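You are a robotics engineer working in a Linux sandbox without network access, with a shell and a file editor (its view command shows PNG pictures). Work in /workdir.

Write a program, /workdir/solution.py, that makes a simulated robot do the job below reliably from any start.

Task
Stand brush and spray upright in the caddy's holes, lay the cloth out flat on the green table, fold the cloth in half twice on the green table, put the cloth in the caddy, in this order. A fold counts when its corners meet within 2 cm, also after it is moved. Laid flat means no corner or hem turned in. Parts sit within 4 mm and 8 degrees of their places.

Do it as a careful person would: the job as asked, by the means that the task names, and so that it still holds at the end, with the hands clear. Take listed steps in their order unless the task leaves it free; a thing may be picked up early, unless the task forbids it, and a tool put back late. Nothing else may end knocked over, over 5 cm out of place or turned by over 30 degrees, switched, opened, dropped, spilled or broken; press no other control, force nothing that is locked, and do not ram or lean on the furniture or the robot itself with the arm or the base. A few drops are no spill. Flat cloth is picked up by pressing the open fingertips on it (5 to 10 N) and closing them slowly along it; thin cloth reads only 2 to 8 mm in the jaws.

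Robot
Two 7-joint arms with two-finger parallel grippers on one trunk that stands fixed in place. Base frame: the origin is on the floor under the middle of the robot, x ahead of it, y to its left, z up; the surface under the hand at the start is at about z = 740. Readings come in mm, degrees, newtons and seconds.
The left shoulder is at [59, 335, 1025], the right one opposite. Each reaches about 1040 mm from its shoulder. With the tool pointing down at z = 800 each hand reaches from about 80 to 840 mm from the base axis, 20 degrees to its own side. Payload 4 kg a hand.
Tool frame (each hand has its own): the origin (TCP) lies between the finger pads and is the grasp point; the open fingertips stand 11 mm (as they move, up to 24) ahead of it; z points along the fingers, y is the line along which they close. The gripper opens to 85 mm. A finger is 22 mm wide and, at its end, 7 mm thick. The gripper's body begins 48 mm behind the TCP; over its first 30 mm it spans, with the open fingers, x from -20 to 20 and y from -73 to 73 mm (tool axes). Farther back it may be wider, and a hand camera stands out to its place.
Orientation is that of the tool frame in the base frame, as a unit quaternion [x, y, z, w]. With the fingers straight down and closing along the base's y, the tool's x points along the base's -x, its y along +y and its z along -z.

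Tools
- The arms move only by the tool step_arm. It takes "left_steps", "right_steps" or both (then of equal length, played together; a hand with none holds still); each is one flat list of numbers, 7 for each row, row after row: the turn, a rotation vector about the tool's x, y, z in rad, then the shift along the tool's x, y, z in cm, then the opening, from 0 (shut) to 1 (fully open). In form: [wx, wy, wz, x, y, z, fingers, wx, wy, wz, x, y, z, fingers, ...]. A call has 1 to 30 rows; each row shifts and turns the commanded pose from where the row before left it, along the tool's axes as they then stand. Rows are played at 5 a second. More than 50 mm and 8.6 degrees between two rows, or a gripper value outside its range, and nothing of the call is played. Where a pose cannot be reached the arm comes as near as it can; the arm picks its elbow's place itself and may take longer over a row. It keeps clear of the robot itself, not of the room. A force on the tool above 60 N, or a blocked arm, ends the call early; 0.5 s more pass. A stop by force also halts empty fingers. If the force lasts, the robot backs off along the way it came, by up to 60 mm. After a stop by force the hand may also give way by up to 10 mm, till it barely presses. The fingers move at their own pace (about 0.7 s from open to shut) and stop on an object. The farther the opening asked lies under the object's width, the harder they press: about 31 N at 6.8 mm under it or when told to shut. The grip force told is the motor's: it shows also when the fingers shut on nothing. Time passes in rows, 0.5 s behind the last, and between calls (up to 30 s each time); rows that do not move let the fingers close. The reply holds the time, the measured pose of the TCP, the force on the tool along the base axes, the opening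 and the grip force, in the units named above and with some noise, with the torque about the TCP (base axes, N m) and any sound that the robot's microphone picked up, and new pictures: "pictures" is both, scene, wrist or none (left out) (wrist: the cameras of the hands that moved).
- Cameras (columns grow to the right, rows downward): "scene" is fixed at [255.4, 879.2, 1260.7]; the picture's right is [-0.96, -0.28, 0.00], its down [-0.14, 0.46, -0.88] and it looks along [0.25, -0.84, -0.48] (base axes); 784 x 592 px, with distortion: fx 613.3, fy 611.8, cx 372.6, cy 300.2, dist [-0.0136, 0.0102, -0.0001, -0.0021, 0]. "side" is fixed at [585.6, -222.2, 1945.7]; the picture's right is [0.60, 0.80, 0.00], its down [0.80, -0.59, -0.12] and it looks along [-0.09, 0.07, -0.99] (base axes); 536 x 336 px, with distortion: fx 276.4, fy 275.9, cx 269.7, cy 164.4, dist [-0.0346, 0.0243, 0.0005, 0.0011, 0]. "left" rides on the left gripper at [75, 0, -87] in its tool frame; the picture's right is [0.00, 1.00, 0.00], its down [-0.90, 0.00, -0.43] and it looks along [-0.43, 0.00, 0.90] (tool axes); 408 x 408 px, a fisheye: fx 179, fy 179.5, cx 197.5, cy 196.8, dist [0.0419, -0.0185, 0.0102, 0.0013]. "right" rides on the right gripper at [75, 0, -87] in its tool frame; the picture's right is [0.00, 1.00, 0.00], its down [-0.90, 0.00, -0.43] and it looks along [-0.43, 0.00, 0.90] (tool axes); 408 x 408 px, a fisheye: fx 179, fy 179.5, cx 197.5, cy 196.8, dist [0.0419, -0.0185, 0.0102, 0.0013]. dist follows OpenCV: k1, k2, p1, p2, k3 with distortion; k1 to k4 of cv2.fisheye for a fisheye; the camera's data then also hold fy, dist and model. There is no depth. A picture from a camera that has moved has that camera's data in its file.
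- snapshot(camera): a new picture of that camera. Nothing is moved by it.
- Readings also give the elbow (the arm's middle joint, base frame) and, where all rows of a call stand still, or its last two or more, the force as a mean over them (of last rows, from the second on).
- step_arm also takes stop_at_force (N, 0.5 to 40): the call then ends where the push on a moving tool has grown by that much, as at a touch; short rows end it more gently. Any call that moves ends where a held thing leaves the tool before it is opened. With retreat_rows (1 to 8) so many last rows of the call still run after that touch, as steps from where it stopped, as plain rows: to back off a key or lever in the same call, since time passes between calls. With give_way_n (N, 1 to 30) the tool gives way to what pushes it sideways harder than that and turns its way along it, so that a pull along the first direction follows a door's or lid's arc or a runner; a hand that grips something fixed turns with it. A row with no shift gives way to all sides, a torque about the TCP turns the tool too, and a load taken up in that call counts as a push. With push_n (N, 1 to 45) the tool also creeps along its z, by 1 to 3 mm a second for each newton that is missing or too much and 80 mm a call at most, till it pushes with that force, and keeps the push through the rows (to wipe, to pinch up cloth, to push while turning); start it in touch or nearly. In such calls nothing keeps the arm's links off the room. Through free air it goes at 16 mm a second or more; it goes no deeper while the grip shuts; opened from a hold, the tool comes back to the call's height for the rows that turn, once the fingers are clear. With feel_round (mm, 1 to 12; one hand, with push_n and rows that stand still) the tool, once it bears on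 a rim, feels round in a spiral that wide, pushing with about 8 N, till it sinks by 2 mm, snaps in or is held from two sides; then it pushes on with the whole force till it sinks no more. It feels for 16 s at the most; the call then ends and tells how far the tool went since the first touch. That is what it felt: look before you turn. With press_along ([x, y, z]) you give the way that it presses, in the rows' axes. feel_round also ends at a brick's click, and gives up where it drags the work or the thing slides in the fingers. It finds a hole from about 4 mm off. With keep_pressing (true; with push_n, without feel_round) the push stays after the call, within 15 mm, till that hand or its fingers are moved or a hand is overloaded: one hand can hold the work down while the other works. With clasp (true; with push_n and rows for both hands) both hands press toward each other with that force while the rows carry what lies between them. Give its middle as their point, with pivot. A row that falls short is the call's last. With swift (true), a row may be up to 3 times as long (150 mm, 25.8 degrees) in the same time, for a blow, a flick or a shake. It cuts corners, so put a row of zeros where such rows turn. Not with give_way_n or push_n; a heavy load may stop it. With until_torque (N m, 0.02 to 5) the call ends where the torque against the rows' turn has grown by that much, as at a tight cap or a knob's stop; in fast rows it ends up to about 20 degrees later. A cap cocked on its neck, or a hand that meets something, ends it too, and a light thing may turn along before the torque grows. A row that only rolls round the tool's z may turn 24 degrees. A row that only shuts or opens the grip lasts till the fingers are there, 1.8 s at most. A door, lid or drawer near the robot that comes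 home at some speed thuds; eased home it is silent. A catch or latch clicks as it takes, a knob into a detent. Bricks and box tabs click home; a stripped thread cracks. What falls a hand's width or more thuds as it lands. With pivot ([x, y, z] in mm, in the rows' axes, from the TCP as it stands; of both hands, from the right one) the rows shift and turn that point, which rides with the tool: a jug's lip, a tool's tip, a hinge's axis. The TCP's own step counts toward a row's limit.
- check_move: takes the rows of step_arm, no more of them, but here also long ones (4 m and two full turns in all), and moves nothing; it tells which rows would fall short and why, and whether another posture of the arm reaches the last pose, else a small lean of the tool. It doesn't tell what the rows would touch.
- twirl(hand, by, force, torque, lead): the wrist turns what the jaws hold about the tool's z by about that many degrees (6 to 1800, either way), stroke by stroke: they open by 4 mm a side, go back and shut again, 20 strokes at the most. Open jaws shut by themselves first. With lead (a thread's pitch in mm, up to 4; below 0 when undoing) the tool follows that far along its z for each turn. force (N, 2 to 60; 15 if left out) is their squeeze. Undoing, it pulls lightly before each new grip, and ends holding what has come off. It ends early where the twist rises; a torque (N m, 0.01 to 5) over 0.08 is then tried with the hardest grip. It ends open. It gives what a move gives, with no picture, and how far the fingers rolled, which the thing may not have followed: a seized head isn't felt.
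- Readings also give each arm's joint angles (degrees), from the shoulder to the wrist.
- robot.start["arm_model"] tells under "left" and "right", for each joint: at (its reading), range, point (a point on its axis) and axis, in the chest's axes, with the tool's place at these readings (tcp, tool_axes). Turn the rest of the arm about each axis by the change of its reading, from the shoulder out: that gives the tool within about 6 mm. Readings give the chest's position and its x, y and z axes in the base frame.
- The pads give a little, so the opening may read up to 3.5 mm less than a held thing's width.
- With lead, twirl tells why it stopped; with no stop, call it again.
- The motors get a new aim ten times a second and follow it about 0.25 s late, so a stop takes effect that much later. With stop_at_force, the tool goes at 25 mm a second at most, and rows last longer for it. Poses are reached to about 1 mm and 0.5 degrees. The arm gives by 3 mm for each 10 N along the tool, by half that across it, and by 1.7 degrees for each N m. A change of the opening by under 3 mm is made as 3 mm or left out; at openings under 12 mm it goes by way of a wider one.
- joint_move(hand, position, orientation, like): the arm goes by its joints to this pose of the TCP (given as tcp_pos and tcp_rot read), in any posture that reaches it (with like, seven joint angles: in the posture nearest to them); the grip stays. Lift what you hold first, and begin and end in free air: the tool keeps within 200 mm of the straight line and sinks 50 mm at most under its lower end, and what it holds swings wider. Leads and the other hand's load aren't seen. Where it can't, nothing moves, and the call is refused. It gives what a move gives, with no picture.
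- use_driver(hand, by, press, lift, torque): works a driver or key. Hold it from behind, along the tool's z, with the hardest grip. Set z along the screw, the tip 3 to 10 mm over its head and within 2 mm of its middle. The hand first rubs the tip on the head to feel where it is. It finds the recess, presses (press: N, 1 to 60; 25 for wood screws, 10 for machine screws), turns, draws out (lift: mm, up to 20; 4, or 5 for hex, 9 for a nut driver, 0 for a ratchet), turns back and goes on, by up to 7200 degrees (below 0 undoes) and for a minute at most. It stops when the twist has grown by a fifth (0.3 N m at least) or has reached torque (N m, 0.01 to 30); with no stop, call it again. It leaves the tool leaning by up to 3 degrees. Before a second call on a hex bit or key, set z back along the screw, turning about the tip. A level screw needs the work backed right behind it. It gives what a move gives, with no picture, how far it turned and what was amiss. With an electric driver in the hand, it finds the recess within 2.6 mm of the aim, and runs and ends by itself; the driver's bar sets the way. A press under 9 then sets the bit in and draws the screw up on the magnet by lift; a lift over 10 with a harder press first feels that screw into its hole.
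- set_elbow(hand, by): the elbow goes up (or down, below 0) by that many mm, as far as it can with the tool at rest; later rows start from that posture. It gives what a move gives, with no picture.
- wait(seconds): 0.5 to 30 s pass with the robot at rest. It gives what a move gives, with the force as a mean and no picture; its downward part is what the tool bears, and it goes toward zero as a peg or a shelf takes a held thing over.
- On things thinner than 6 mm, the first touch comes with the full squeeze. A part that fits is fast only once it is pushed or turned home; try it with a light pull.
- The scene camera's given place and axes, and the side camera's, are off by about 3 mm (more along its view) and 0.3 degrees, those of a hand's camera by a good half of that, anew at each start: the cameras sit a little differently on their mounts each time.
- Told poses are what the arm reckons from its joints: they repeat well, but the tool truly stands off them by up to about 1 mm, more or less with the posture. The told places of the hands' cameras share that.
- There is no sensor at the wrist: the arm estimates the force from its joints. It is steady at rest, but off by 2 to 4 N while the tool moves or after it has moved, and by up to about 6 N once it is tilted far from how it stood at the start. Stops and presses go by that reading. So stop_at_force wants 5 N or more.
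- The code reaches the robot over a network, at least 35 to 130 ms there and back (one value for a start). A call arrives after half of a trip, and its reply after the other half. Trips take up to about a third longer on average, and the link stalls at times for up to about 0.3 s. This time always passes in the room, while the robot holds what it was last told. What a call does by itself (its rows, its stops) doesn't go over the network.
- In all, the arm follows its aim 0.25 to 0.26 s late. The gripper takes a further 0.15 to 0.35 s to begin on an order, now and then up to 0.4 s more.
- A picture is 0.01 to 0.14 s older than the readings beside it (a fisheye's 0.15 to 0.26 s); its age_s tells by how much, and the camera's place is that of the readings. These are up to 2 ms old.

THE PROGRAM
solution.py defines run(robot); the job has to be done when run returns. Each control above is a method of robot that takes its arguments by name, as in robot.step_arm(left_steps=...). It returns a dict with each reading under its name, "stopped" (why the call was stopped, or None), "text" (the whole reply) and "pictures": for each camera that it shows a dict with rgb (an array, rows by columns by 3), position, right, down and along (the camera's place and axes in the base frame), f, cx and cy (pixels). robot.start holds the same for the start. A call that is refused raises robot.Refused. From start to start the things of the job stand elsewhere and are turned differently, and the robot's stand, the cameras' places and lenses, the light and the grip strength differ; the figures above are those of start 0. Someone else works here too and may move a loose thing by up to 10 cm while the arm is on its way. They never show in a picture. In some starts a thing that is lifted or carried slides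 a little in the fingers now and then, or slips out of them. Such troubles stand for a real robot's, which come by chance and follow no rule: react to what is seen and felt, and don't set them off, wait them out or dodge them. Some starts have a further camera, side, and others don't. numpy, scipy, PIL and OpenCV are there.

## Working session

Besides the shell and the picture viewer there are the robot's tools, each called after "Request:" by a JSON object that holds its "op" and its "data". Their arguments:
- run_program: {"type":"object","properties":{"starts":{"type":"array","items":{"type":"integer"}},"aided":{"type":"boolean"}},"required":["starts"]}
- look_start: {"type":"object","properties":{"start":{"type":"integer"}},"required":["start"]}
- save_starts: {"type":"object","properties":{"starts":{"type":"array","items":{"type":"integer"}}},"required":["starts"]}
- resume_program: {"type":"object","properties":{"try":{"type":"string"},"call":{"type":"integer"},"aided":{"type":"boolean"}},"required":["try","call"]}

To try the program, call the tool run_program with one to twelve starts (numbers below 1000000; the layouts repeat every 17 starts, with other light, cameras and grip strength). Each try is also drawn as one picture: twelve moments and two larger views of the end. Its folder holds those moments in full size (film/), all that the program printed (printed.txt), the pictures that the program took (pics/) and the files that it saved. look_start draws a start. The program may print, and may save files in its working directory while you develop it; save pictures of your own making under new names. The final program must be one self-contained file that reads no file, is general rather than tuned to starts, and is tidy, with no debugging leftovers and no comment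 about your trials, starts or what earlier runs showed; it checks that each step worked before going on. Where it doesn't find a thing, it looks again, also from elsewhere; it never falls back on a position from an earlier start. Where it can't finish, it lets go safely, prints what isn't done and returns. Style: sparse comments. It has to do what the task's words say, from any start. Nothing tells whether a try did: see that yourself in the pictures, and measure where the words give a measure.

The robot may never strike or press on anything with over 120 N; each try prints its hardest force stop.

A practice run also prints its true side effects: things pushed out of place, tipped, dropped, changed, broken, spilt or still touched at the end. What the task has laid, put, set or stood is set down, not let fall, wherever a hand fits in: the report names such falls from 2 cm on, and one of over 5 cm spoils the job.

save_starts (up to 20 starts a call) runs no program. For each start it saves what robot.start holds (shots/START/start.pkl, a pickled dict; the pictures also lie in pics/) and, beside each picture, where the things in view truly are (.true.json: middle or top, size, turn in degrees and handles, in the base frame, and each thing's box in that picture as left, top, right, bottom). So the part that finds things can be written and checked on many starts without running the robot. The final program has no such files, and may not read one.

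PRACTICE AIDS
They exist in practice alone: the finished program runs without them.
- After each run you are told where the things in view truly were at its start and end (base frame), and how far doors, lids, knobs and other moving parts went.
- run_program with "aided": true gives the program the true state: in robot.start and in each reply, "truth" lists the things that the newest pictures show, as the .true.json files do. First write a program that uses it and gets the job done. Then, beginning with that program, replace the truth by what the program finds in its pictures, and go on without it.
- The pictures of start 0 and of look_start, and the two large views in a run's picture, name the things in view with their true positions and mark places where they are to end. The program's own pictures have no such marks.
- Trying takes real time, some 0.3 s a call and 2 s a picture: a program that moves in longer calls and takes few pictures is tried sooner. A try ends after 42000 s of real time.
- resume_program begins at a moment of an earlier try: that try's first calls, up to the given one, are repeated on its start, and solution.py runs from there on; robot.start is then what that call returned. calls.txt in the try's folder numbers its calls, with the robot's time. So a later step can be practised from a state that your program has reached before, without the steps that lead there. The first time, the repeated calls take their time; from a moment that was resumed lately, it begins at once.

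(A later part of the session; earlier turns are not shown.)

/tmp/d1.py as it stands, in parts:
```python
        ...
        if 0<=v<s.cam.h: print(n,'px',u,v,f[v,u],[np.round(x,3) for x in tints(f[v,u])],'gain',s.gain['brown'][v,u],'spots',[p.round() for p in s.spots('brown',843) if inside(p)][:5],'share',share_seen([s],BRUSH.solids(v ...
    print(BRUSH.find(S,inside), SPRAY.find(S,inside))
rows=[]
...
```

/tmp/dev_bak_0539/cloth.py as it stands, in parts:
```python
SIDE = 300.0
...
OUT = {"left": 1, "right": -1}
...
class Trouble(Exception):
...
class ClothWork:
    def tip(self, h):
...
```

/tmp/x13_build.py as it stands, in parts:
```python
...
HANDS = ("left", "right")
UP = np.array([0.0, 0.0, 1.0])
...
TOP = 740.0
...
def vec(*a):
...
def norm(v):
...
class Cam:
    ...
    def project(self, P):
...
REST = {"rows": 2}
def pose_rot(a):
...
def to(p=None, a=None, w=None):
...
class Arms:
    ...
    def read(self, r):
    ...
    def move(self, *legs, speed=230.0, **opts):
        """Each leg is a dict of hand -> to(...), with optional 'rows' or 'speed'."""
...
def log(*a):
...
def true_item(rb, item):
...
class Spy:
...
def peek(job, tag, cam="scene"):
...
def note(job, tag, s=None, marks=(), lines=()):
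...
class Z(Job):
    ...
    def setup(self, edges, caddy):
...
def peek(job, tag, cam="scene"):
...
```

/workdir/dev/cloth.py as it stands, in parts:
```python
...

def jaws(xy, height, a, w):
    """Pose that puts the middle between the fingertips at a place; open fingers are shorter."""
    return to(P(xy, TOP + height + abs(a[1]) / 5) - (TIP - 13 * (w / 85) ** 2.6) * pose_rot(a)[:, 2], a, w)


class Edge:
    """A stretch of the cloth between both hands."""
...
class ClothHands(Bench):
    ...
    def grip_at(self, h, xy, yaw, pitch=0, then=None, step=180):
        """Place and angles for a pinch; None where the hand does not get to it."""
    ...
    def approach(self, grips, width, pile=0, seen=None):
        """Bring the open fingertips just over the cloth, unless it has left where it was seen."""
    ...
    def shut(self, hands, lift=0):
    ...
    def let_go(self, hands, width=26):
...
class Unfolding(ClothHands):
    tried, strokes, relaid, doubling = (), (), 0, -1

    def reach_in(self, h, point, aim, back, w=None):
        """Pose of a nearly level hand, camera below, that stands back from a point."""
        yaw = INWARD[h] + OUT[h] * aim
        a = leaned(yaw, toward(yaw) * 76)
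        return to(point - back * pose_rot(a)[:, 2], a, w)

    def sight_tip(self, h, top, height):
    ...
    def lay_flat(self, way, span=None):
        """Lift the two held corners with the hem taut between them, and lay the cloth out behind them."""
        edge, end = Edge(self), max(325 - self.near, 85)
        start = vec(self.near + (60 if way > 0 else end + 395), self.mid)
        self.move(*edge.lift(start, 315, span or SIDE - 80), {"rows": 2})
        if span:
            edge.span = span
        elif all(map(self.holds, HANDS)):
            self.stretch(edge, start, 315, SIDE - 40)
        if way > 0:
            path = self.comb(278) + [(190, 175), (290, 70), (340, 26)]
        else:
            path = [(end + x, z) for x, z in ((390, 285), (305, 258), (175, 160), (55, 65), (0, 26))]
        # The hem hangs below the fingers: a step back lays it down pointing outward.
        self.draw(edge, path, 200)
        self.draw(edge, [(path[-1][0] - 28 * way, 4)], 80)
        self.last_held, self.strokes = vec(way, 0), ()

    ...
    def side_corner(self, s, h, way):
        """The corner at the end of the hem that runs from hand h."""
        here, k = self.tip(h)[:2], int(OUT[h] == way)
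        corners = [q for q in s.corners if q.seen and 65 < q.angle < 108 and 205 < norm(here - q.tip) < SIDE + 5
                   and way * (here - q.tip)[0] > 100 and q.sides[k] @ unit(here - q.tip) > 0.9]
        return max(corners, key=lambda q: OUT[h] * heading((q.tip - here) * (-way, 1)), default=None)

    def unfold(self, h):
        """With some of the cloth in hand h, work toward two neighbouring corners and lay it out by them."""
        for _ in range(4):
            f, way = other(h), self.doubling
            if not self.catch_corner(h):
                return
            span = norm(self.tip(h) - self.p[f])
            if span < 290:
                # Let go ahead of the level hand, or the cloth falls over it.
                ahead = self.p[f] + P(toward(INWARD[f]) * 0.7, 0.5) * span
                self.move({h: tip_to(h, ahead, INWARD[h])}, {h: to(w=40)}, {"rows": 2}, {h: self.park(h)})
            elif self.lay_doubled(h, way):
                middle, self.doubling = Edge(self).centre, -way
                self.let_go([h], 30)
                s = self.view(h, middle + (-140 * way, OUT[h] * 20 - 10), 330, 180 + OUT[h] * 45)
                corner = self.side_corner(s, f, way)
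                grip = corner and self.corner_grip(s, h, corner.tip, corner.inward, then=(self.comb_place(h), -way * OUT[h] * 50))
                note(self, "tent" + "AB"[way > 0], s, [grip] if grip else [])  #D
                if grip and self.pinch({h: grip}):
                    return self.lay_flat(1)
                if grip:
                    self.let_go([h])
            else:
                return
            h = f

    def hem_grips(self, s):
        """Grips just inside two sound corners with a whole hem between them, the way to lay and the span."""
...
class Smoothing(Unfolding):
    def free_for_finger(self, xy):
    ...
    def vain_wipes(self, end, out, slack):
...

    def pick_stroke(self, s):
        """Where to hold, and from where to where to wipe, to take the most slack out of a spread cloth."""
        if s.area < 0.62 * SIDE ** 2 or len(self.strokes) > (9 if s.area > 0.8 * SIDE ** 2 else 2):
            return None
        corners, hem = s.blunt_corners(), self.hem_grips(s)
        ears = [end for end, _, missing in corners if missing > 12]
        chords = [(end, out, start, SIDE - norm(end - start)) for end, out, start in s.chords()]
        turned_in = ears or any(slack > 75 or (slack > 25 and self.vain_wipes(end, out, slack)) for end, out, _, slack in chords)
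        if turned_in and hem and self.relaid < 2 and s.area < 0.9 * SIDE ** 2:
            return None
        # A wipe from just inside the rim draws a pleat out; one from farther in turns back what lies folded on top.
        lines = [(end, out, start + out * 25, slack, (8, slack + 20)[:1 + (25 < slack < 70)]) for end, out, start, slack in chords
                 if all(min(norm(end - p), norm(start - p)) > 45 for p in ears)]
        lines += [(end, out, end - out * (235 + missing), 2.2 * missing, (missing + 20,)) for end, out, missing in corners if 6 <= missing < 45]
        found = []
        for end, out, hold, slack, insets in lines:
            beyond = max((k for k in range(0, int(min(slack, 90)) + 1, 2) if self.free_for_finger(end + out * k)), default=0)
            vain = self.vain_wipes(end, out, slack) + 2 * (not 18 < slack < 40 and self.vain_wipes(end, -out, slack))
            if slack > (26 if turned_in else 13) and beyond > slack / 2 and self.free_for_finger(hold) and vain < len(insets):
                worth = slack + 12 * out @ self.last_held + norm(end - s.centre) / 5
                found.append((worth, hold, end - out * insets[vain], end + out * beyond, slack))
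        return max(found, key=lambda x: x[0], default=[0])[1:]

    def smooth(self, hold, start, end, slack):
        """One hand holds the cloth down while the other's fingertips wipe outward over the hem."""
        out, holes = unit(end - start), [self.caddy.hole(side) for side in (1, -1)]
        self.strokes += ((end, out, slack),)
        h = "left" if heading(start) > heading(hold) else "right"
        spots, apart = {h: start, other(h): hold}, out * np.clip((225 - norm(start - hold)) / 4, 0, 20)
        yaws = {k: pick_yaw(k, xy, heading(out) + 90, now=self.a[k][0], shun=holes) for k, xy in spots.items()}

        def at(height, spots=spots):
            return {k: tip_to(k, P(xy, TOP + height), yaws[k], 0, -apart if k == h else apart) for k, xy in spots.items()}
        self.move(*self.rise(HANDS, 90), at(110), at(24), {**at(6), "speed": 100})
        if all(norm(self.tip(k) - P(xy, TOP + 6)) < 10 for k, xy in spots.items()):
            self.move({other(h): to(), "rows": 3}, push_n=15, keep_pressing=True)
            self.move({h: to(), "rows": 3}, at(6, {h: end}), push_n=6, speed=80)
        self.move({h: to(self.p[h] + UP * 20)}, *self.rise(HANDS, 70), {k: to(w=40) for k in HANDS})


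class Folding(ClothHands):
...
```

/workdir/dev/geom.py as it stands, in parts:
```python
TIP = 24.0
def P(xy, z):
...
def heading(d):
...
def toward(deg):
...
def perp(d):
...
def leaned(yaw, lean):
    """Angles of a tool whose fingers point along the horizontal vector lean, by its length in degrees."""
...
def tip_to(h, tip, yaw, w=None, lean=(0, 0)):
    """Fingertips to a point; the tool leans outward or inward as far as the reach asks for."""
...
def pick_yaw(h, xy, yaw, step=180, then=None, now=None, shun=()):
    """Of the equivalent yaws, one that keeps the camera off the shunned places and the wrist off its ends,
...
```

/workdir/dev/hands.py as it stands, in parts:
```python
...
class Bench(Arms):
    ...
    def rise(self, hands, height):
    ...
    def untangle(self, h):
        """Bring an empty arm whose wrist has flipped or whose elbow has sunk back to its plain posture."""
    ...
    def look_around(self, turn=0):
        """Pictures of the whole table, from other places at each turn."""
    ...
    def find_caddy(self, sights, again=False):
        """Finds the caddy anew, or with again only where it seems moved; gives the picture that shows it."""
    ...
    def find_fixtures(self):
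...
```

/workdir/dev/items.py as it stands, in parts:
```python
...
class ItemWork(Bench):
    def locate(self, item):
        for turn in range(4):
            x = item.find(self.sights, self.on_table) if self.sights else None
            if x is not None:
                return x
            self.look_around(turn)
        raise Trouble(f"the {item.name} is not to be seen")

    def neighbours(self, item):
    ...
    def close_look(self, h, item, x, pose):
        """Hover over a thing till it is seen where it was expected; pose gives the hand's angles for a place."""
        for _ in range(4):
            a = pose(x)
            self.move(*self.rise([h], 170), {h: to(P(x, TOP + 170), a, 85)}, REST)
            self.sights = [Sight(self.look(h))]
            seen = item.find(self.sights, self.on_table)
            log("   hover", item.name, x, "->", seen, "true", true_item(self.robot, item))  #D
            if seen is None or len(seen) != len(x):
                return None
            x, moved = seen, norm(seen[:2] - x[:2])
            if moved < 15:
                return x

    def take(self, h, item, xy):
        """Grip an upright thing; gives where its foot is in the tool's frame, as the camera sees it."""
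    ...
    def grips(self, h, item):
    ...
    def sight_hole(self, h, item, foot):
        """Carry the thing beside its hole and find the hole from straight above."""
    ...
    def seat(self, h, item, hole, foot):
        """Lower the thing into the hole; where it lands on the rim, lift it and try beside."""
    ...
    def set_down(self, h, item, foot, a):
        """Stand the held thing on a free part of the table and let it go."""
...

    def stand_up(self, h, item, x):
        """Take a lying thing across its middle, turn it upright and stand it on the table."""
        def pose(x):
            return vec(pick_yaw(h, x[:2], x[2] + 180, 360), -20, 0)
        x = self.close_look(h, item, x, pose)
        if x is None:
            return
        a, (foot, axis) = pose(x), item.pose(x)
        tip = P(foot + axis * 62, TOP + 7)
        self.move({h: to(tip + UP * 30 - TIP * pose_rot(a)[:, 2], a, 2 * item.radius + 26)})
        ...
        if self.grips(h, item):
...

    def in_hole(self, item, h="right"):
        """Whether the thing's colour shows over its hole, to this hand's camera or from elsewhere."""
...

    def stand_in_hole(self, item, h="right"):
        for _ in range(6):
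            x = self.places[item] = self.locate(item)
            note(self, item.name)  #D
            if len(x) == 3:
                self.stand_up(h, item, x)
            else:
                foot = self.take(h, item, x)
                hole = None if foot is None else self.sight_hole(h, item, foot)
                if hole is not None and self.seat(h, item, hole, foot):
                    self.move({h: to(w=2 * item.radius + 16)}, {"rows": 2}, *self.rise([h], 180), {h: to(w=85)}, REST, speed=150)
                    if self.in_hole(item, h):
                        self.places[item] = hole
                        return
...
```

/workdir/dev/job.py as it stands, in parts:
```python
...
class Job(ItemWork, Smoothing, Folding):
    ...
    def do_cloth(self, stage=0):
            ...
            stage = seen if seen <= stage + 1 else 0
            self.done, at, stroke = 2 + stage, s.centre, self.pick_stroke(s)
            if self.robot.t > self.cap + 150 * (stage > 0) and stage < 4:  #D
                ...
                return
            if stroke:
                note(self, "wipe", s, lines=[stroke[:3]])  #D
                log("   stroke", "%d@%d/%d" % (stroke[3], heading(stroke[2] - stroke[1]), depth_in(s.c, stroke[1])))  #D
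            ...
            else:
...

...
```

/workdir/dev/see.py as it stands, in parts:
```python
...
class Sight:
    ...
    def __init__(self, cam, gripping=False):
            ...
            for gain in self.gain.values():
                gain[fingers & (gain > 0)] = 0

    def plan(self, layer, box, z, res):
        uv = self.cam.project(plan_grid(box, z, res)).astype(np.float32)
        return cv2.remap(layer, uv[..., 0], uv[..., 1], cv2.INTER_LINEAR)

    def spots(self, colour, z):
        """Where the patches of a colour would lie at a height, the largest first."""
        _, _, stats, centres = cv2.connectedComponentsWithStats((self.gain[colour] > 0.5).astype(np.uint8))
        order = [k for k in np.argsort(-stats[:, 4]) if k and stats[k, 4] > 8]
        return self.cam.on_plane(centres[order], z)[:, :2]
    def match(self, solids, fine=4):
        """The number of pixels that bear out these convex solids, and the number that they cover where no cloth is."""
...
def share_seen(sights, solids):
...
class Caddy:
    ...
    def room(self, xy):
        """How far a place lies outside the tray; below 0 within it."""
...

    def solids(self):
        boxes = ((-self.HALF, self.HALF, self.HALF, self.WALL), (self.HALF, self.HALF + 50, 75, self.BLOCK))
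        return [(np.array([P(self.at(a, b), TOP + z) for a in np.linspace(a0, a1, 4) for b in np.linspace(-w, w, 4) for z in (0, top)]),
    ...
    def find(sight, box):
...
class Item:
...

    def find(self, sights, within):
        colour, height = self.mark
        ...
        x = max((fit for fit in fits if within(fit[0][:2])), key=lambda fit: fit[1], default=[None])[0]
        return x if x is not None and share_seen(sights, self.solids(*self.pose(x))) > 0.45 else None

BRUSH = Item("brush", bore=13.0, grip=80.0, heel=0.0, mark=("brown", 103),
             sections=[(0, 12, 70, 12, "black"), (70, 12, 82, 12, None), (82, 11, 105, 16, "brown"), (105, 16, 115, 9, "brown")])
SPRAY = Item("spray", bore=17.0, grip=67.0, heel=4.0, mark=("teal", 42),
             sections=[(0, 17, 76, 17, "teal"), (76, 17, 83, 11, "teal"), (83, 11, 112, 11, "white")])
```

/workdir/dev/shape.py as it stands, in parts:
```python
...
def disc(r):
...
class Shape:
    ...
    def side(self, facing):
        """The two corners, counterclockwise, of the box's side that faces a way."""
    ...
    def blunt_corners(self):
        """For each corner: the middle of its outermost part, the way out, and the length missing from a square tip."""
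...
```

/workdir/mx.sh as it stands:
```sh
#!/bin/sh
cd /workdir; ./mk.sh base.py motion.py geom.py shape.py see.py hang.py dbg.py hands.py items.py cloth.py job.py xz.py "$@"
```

View /tmp/m.png

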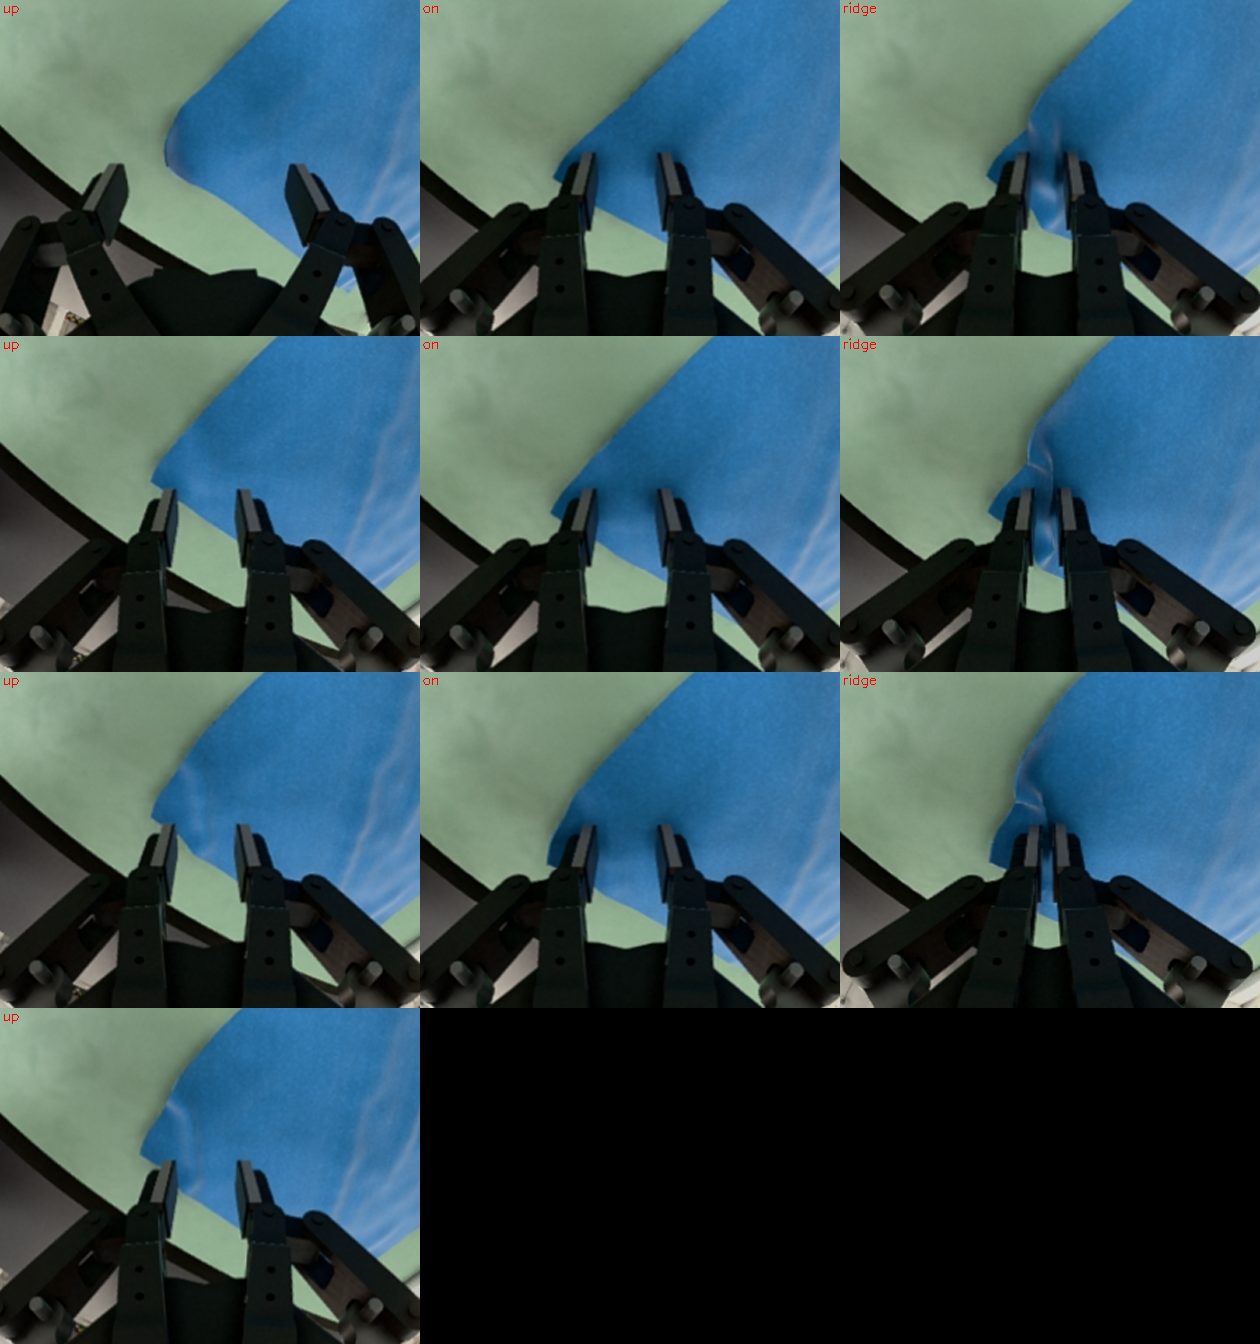

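```bash
cd /workdir; python3 - <<'E'
s=open('dev/cloth.py').read()
a=s.index('    def pick_stroke'); b=s.index('    def smooth')
new='''    def pick_stroke(self, s):
        """Where to hold, and from where to where to wipe, to take the most slack out of a spread cloth."""
        if s.area < 0.62 * SIDE ** 2 or len(self.strokes) > (9 if s.area > 0.8 * SIDE ** 2 else 2):
            return None
        ears = [rim for rim, _, missing in s.blunt_corners() if missing > 12]
        chords = [(end, out, start, SIDE - norm(end - start)) for end, out, start in s.chords()]
        turned_in = ears or any(slack > 75 or (slack > 25 and self.vain_wipes(end, out, slack)) for end, out, _, slack in chords)
        if turned_in and self.relaid < 2 and self.hem_grips(s):
            return None
        found = []
        for end, out, start, slack in chords:
            hold, clear = start + out * 25, all(norm(p - ear) > 50 for p in (start, end) for ear in ears)
            beyond = max((k for k in range(0, int(min(slack, 90)) + 1, 2) if self.free_for_finger(end + out * k)), default=0)
            vain = self.vain_wipes(end, out, slack) + 2 * (not 18 < slack < 40 and self.vain_wipes(end, -out, slack))
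            # A wipe from just inside the rim draws a pleat out; one from farther in turns back a hem that lies on top.
            insets = (8, slack + 20)[:1 + (25 < slack < 70)]
            if slack > (28 if turned_in else 13) and beyond > slack / 2 and clear and self.free_for_finger(hold) and vain < len(insets):
                worth = slack + 12 * out @ self.last_held + norm(end - s.centre) / 5
                found.append((worth, hold, end - out * insets[vain], end + out * beyond, slack))
        return max(found, key=lambda x: x[0], default=[0])[1:]

    def pick_ear(self, s):
        """A turned-in corner that is worth a try with one hand: that hand, its angles, the crease, the way out, the size."""
        if s.area < (0.75 if self.relaid or not self.hem_grips(s) else 0.9) * SIDE ** 2:
            return None
        for rim, out, missing in s.blunt_corners():
            crease = s.rim(rim, -out)
            if 6 <= missing < 32 and not self.vain_wipes(crease, out, missing) and self.free_for_finger(crease + out * 40):
                for h in sorted(HANDS, key=lambda h: -OUT[h] * crease[1]):
                    grip = self.grip_at(h, crease, heading(out) + 90)
                    if grip and not grip[1][1]:
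                        return h, grip[1], crease, out, missing

    def turn_out(self, h, a, crease, out, missing):
        """One fingertip holds the cloth while the other sweeps the corner out; a slight pinch then bends the crease back."""
        self.strokes += ((crease, out, missing),)
        self.approach({h: (crease - out * (missing + 27), leaned(a[0], out * 1.5))}, 12)
        self.move({h: to(), "rows": 3}, push_n=9)
        sweep = [{h: to(self.p[h] + P(out * (w - 12) / 2, -shortening(w)), w=w)} for w in np.linspace(21, 84, 8)]
        self.move(*sweep, REST, push_n=9)
        self.move({h: to(self.p[h] + UP * 40)})
        peek(self, "swept", h)  #D
        spot = crease + out * (missing - 17)
        self.approach({h: (spot - out * 34, a)}, 32)
        self.move({h: jaws(spot, 4, a, 32)}, speed=60)
        self.move(*[{h: to(w=w)} for w in (32, 32, 32, 27, 22, 17)], REST, push_n=7)
        peek(self, "ridge", h)  #D
        self.let_go([h], 32)

'''
s=s[:a]+new+s[b:]
s=s.replace('''def jaws(xy, height, a, w):
    """Pose that puts the middle between the fingertips at a place; open fingers are shorter."""
    return to(P(xy, TOP + height + abs(a[1]) / 5) - (TIP - 13 * (w / 85) ** 2.6) * pose_rot(a)[:, 2], a, w)
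''','''def shortening(w):
    """By how much the fingers are shorter at this opening than when shut."""
    return 13 * (w / 85) ** 2.6


def jaws(xy, height, a, w):
    """Pose that puts the middle between the fingertips at a place."""
    return to(P(xy, TOP + height + abs(a[1]) / 5) - (TIP - shortening(w)) * pose_rot(a)[:, 2], a, w)
''')
open('dev/cloth.py','w').write(s)
s=open('dev/job.py').read()
s=s.replace("self.done, at, stroke = 2 + stage, s.centre, self.pick_stroke(s)","self.done, at, ear, stroke = 2 + stage, s.centre, self.pick_ear(s), self.pick_stroke(s)")
s=s.replace('''            if stroke:
                note(self, "wipe"''','''            if ear:
                note(self, "wipeear", s, lines=[(ear[2] - ear[3] * 50, ear[2], ear[2] + ear[3] * 30)])  #D
                self.turn_out(*ear)
            elif stroke:
                note(self, "wipe"''')
open('dev/job.py','w').write(s)
E
cat > dev/x15.py <<'E'


def run(robot):
    robot = Spy(robot)
    job = Z(robot)
    edges, caddy, seconds, job.relaid = SETUP[K]
    job.setup(edges, caddy)
    job.cap = robot.start["time"] + seconds
    try:
        job.do_cloth()
    except Trouble as t:
        log("TROUBLE", t)


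SETUP = {131: ((180, 880, -486, 402), (347, -331.5), 70, 2), 133: ((184, 880, -534, 346), (346.5, -384), 18, 2), 135: ((236, 932, -534, 350), (397, -380), 60, 1)}
E
./mx.sh x15.py
```

```text
ok
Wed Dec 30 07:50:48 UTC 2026
```

Request:
{"op": "resume_program", "data": {"try": "051_start133", "call": 150, "aided": true}}

```text
start 133: the program ran to its end; ended at 435 s after 66 calls; force stops 0; side effects: none; picture: runs/057_start133/film.png
truly, at the start (base frame, mm): dusting brush middle [618.0, -302.0, 797.0], turned -117.0 degrees; screen spray middle [629.0, -483.0, 796.0], turned 160.0 degrees; cloth middle [357.0, 169.0, 758.0], its own corners [[446.0, 123.0, 741.0], [355.0, 143.0, 741.0], [292.0, 143.0, 749.0], [425.0, 87.0, 741.0]], 21% lying open; green table top [535.0, -90.0, 740.0], turned -90.0 degrees; caddy top [345.0, -380.0, 744.0], turned -90.0 degrees; caddy middle [370.0, -380.0, 757.0], turned -90.0 degrees
truly, at the end (base frame, mm): dusting brush middle [478.0, -340.0, 801.0], turned -117.0 degrees; screen spray middle [477.0, -420.0, 800.0], turned 161.0 degrees; cloth middle [408.0, 3.0, 743.0], its own corners [[531.0, -150.0, 749.0], [524.0, 145.0, 743.0], [260.0, 156.0, 742.0], [272.0, -147.0, 759.0]], 80% lying open; green table top [535.0, -90.0, 740.0], turned -90.0 degrees; caddy top [345.0, -380.0, 744.0], turned -90.0 degrees; caddy middle [370.0, -380.0, 757.0], turned -90.0 degrees
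```

```bash
cd /workdir; d=$(ls -d runs/* | tail -1); cut -c1-200 $d/log.txt | grep -v "area 0\|area 1\|^  #"; cd $d; python3 ../../mont.py /tmp/m.png 3 420 tiles.png 0[23]*.png
```

```text
   slack [14, 14, 40, 16, 10, 9] [-1, 2, 0, 21]
== 01 wipeear call=5 t=302.4 real=12 true [[261, -147, 745], [568, -145, 752], [564, 159, 744], [307, 122, 746]] top 752.0 open 0.94
   peek swept gap 431 [[261, -147, 745], [568, -145, 752], [564, 159, 744], [284, 143, 768]] top 768.00 tip [294.5 131.9 765.8]
   peek ridge gap 434 [[248, -136, 745], [553, -132, 752], [555, 171, 744], [261, 164, 751]] top 752.00 tip [283.8 142.5 741.5]
   slack [16, 10, 13, 10, 9, 11] [-1, 3, 0, 1]
== 02 wipe call=20 t=322.7 real=105 true [[248, -136, 745], [553, -132, 752], [555, 171, 744], [258, 167, 758]] top 758.0 open 0.97
   stroke 16@-1/8
   slack [6, 10, 16, 12, 9, 8] [-2, -1, 0, 2]
== 03 wipe call=27 t=335.0 real=164 true [[250, -136, 745], [563, -140, 747], [554, 172, 744], [262, 165, 760]] top 760.0 open 0.97
   stroke 16@0/8
   slack [8, 10, 6, 12, 9, 6] [-1, 0, 1, 2]
   camera [-2.7  1.4] true [-3.7  3.1]
   edge -0.2
   slack [10, 10, 8, 13, 10, 7] [-2, 0, 0, 2]
== 04 wipe call=41 t=362.3 real=243 true [[253, -134, 744], [563, -141, 747], [568, 173, 744], [264, 166, 760]] top 760.0 open 0.97
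   stroke 13@89/8
   slack [10, 11, 7, 7, 8, 6] [-2, 0, 1, 1]
== 05 slant call=50 t=379.4 real=302 true [[250, -127, 745], [559, -136, 747], [568, 177, 744], [263, 176, 759]] top 759.0 open 0.98
== 06 slant call=52 t=385.5 real=315 true [[250, -127, 745], [559, -136, 747], [568, 177, 744], [263, 176, 759]] top 759.0 open 0.98
   raised? -46:6.9/6.0 43:3.8/3.0 -136:3.8/4.0 133:18.9/18.0
== 07 halve call=55 t=389.9 real=323 true [[250, -127, 745], [559, -136, 747], [568, 177, 744], [263, 176, 759]] top 759.0 open 0.98
== 08 relay1 call=55 t=389.9 real=323 true [[250, -127, 745], [559, -136, 747], [568, 177, 744], [263, 176, 759]] top 759.0 open 0.98
   pinched 2.0:36 2.7:36
   slack [54, 64, 63, 9, 10, 17] [2, -2, 4, 1]
== 09 end0 call=66 t=434.5 real=683 true [[531, -150, 749], [524, 145, 743], [260, 156, 742], [272, -147, 759]] top 761.0 open 0.8
TROUBLE cap
(2659, 420)
```

View /tmp/m.png

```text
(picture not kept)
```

```bash
cd /workdir; cat > /tmp/s3.py <<'E'
import re,glob
for f in sorted(glob.glob('/workdir/runs/049_start*/log.txt')+glob.glob('/workdir/runs/05[01]_start*/log.txt')):
    o=''
    for l in open(f):
        m=re.match(r'== \d+ (\D+)',l)
        if m:
            t=m.group(1).split()[0]
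            o+={'first':' F','tentA':'A','tentB':'B','relay':'r','relay-':'r','wipe':'w','halve':'H','quarter':'Q','stow':'S','hang':'.'}.get(t,'')
        if l.startswith('end real'): o+=' t=%d'%float(l.split()[4])
    print(f.split('/')[3][-3:],o.replace('.A','A').replace('.B','B'))
E
python3 /tmp/s3.py
```

```text
105  F.BrwwwHQS t=411
106  F.AwwwrwwrwwHQS t=437
107  FBrwwwHQS t=346
108  F.ABrwwHQS t=373
109  F.BrwwwwHQS t=407
110  FAwrwwrwwrwrwww FB FAwwwwwwwHQS t=744
111  F.B FArwwwH FB FAwrwrwr t=654
112  FA F..Bwwwwwwwww FABrwwrwHQS t=723
113  FBAwwwHQS t=338
114  F.AwwHQS t=314
115  F...BwwwwrwwrwwrwwwwwHQS t=598
116  F...A FBrwwwwrwwHQS t=536
117  F..BrwHQS t=369
118  FAwwwHQS t=284
119  F. FBABrwHQS t=424
120  F.ABA FBrwwHQS t=486
121  F.B FAwwHQS t=411
122  F.ABA FBAB FArwHQS t=582
123  F.BrwwHQS t=369
124  F.Awwwww FBrwwHQS t=506
125  F.BA FBrwwHQS t=458
126  F.Awww FB FAwwHQS t=482
127  FBrwwwHQS t=377
128  F.ABwwwwwww FAwrwwHQS t=578
129  F.ArwrwwHQS t=429
130  FAwwHQS t=299
131  F.ABArrrwrww FBwwwww FA FBrwwHQS t=878
132  F...ArwwHQS t=393
133  F.Awwrrwwwww FBAwrwwrrr FBwwrrr FAww t=910
134  t=23
135  F.Awrwrwrwrw FBrwrwwwHQS t=668
136  t=156
137  F.A FBrwwHQS t=440
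138  F.AwHQS t=324
139  F.AwHQS t=315
140  F.ArwwHQS t=383
```

```bash
cd /workdir/dev; python3 - <<'E'
def sub(f,a,b):
    s=open(f).read(); assert s.count(a)==1,(f,a,s.count(a)); open(f,'w').write(s.replace(a,b))
sub('cloth.py','tried, strokes, relaid, doubling = (), (), 0, -1','tried, strokes, relaid, doubled, doubling = (), (), 0, 0, -1')
sub('cloth.py','''        """The corner at the end of the hem that runs from hand h."""
        here, k = self.tip(h)[:2], int(OUT[h] == way)
        corners = [q for q in s.corners if q.seen and 65 < q.angle < 108 and''','''        """The corner at the end of the hem that runs from hand h; a blunt one will do where no other will show."""
        here, k, bluntest = self.tip(h)[:2], int(OUT[h] == way), 108 if self.doubled < 5 else 145
        corners = [q for q in s.corners if q.seen and 65 < q.angle < bluntest and''')
sub('cloth.py','middle, self.doubling = Edge(self).centre, -way','middle, self.doubling, self.doubled = Edge(self).centre, -way, self.doubled + 1')
sub('cloth.py','self.last_held, self.strokes = vec(way, 0), ()','self.last_held, self.strokes, self.doubled = vec(way, 0), (), 0')

sub('see.py','''                gain[fingers & (gain > 0)] = 0
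''','''                gain[fingers & (gain > 0)] = 0
        self.gain["cap"] = self.gain["white"]

    def discount(self, solids):
        """White that these solids account for speaks little for a cap."""
        covered = np.zeros_like(self.white)
        for pts, _ in solids:
            cv2.fillConvexPoly(covered, cv2.convexHull(self.cam.project(pts).astype(np.int32)), 1)
        self.gain["cap"] = self.gain["white"] - 0.7 * self.white * cv2.dilate(covered, disc(2))
''')
sub('see.py','(83, 11, 112, 11, "white")','(83, 11, 112, 11, "cap")')
sub('see.py','def find(self, sights, within):','def find(self, sights, within, least):')
sub('see.py','self.solids(*self.pose(x))) > 0.45 else None','self.solids(*self.pose(x))) > least else None')
sub('see.py','''    def solids(self):
        boxes''','''    def clearance(self, xy):
        """How far a place lies from the walls and the block."""
        d, off = toward(self.yaw), xy - self.hole(0)
        return min(abs(self.room(xy)), max(abs(off @ d) - 25, abs(off @ perp(d)) - 75))

    def solids(self):
        boxes''')

sub('items.py','''    def locate(self, item):
        for turn in range(4):
            x = item.find(self.sights, self.on_table) if self.sights else None
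            if x is not None:
                return x
            self.look_around(turn)
''','''    def spot(self, item, least):
        for sight in self.sights:
            sight.discount(self.caddy.solids())
        return item.find(self.sights, self.on_table, least)

    def locate(self, item):
        """From afar a thing is a few blurred pixels: each further look asks for less, and a close one follows."""
        for turn in range(4):
            if turn or not self.sights:
                self.look_around(turn)
                self.find_caddy(self.sights[:1], again=True)
            x = self.spot(item, 0.35 - 0.08 * turn)
            if x is not None:
                return x
''')
sub('items.py','seen = item.find(self.sights, self.on_table)','seen = self.spot(item, 0.35)')
sub('items.py','''seen, "true", true_item(self.robot, item))  #D
            if seen is None''','''seen, seen is not None and share_seen(self.sights, item.solids(*item.pose(seen))), "true", true_item(self.robot, item))  #D
            if seen is None''')
s=open('items.py').read()
a=s.index('    def stand_up'); b=s.index('    def in_hole')
s=s[:a]+'''    def finger_room(self, item, xy, across):
        fingers = [xy + across * side * (item.radius + 20) for side in (1, -1)]
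        return min(min([self.caddy.clearance(p)] + [norm(p - n) - 55 for n in self.neighbours(item)]) for p in fingers)

    def draw_out(self, h, item, xy, across):
        """Press two fingertips on a lying thing that is too hemmed in to be gripped, and draw it into the open."""
        away = max((across, -across), key=lambda d: sum(self.finger_room(item, xy + d * k, across) for k in (10, 30, 55)))
        yaw = pick_yaw(h, xy, heading(across) + 90, now=self.a[h][0], shun=self.neighbours(item))
        a = tip_to(h, P(xy, TOP + item.radius), yaw, lean=-25 * away)["a"]
        middle, z = P(xy, TOP + item.radius), pose_rot(a)[:, 2]
        self.move({h: to(middle - z * 165, a, 1.5 * item.radius)})
        self.move({h: to(middle - z * (TIP + 4))}, stop_at_force=6)
        self.move({h: to(), "rows": 2}, {h: to(self.p[h] + P(away * 55, 0))}, push_n=5, speed=50)
        self.move({h: to(self.p[h] - z * 90)}, speed=100)

    def stand_up(self, h, item, x):
        """Take a lying thing across its middle, turn it upright and stand it on the table."""
        def pose(x):
            return vec(pick_yaw(h, x[:2], x[2] + 180, 360), -20, 0)
        x = self.close_look(h, item, x, pose)
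        if x is None:
            return
        a, (foot, axis) = pose(x), item.pose(x)
        grip, across = (foot + axis * 62)[:2], perp(axis)
        log("   finger room", self.finger_room(item, grip, across))  #D
        if self.finger_room(item, grip, across) > 14:
            low = P(grip, TOP + 7) - TIP * pose_rot(a)[:, 2]
            self.move({h: to(low + UP * 90, a, 2 * item.radius + 26)})
            self.move({h: to(low)}, stop_at_force=9)
            if self.p[h][2] < low[2] + 7:
                self.move({h: to(w=2 * item.radius - 9)}, {"rows": 3})
                if self.grips(h, item):
                    self.set_down(h, item, self.R[h].T @ (foot - self.p[h]), vec(205, 70, 0))
                return
            self.move(*self.rise([h], 170))
        self.draw_out(h, item, (foot + axis * 48)[:2], across)

    def put_in(self, h, item, xy):
        foot = self.take(h, item, xy)
        hole = None if foot is None else self.sight_hole(h, item, foot)
        if hole is not None and self.seat(h, item, hole, foot):
            self.move({h: to(w=2 * item.radius + 16)}, {"rows": 2}, *self.rise([h], 180), {h: to(w=85)}, REST, speed=150)
            return True
        if self.grips(h, item):
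            self.set_down(h, item, foot, self.a[h].copy())
        return False

'''+s[b:]
a=s.index('    def stand_in_hole')
s=s[:a]+'''    def stand_in_hole(self, item, h="right"):
        for _ in range(12):
            x = self.places[item] = self.locate(item)
            note(self, item.name)  #D
            if len(x) == 3:
                self.stand_up(h, item, x)
            elif (norm(x - self.caddy.hole(self.side[item])) < 15 or self.put_in(h, item, x)) and self.in_hole(item, h):
                self.places[item] = self.caddy.hole(self.side[item])
                return
            self.untangle(h)
            self.sights = []
        raise Trouble(f"the {item.name} does not stand in its hole")
'''
open('items.py','w').write(s)
E
cat > x17.py <<'E'


def run(robot):
    robot = Spy(robot)
    job = Z(robot)
    try:
        job.find_fixtures()
        job.places = {BRUSH: job.caddy.hole(job.side[BRUSH])}
        job.stand_in_hole(SPRAY)
    except Trouble as t:
        log("TROUBLE", t)
E
cd ..; ./mx.sh x17.py; sed -i 's/BRUSH.find(S,inside), SPRAY.find(S,inside)/BRUSH.find(S,inside,0.19), SPRAY.find(S,inside,0.35)/' /tmp/d1.py; python3 /tmp/d1.py | grep -v px | head -4
```

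```text
ok
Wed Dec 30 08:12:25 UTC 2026
[ 623.7 -338.3] [ 592.  -197.1]
[ 624.1 -337.9] [ 590.8 -193.6]
[ 624.1 -337.9] [ 592.1 -197.2]
[ 624.  -339.5] 118.09977627146223 [array([ 56., 250.]), array([ 24., 172.]), array([ 38., 708.])]
```

Request:
{"op": "resume_program", "data": {"try": "051_start136", "call": 27, "aided": true}}

```text
start 136: the program ran to its end; ended at 403 s after 233 calls; force stops 0; side effects: sc spray is still touched; picture: runs/058_start136/film.png
truly, at the start (base frame, mm): dusting brush middle [624.0, -362.0, 797.0], turned -32.0 degrees; screen spray middle [603.0, -174.0, 796.0], turned -44.0 degrees; cloth middle [433.0, 192.0, 757.0], its own corners [[493.0, 81.0, 741.0], [446.0, 158.0, 741.0], [357.0, 249.0, 741.0], [337.0, 211.0, 741.0]], 23% lying open; green table top [535.0, -40.0, 740.0], turned -90.0 degrees; caddy top [345.0, -330.0, 744.0], turned -90.0 degrees; spam tile middle [500.0, -798.0, 811.0], turned -90.0 degrees; fake review tile middle [425.0, -829.0, 789.0], turned -90.0 degrees; caddy middle [370.0, -330.0, 757.0], turned -90.0 degrees; complaint tile middle [500.0, -860.0, 811.0], turned -90.0 degrees; spam tile middle [425.0, -891.0, 789.0], turned -90.0 degrees
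truly, at the end (base frame, mm): dusting brush middle [478.0, -290.0, 801.0], turned -33.0 degrees; screen spray middle [614.0, -75.0, 798.0], turned 63.0 degrees; cloth middle [433.0, 192.0, 757.0], its own corners [[493.0, 81.0, 741.0], [446.0, 158.0, 741.0], [357.0, 249.0, 741.0], [337.0, 211.0, 741.0]], 23% lying open; green table top [535.0, -40.0, 740.0], turned -90.0 degrees; caddy top [345.0, -330.0, 744.0], turned -90.0 degrees; caddy middle [370.0, -330.0, 757.0], turned -90.0 degrees
```

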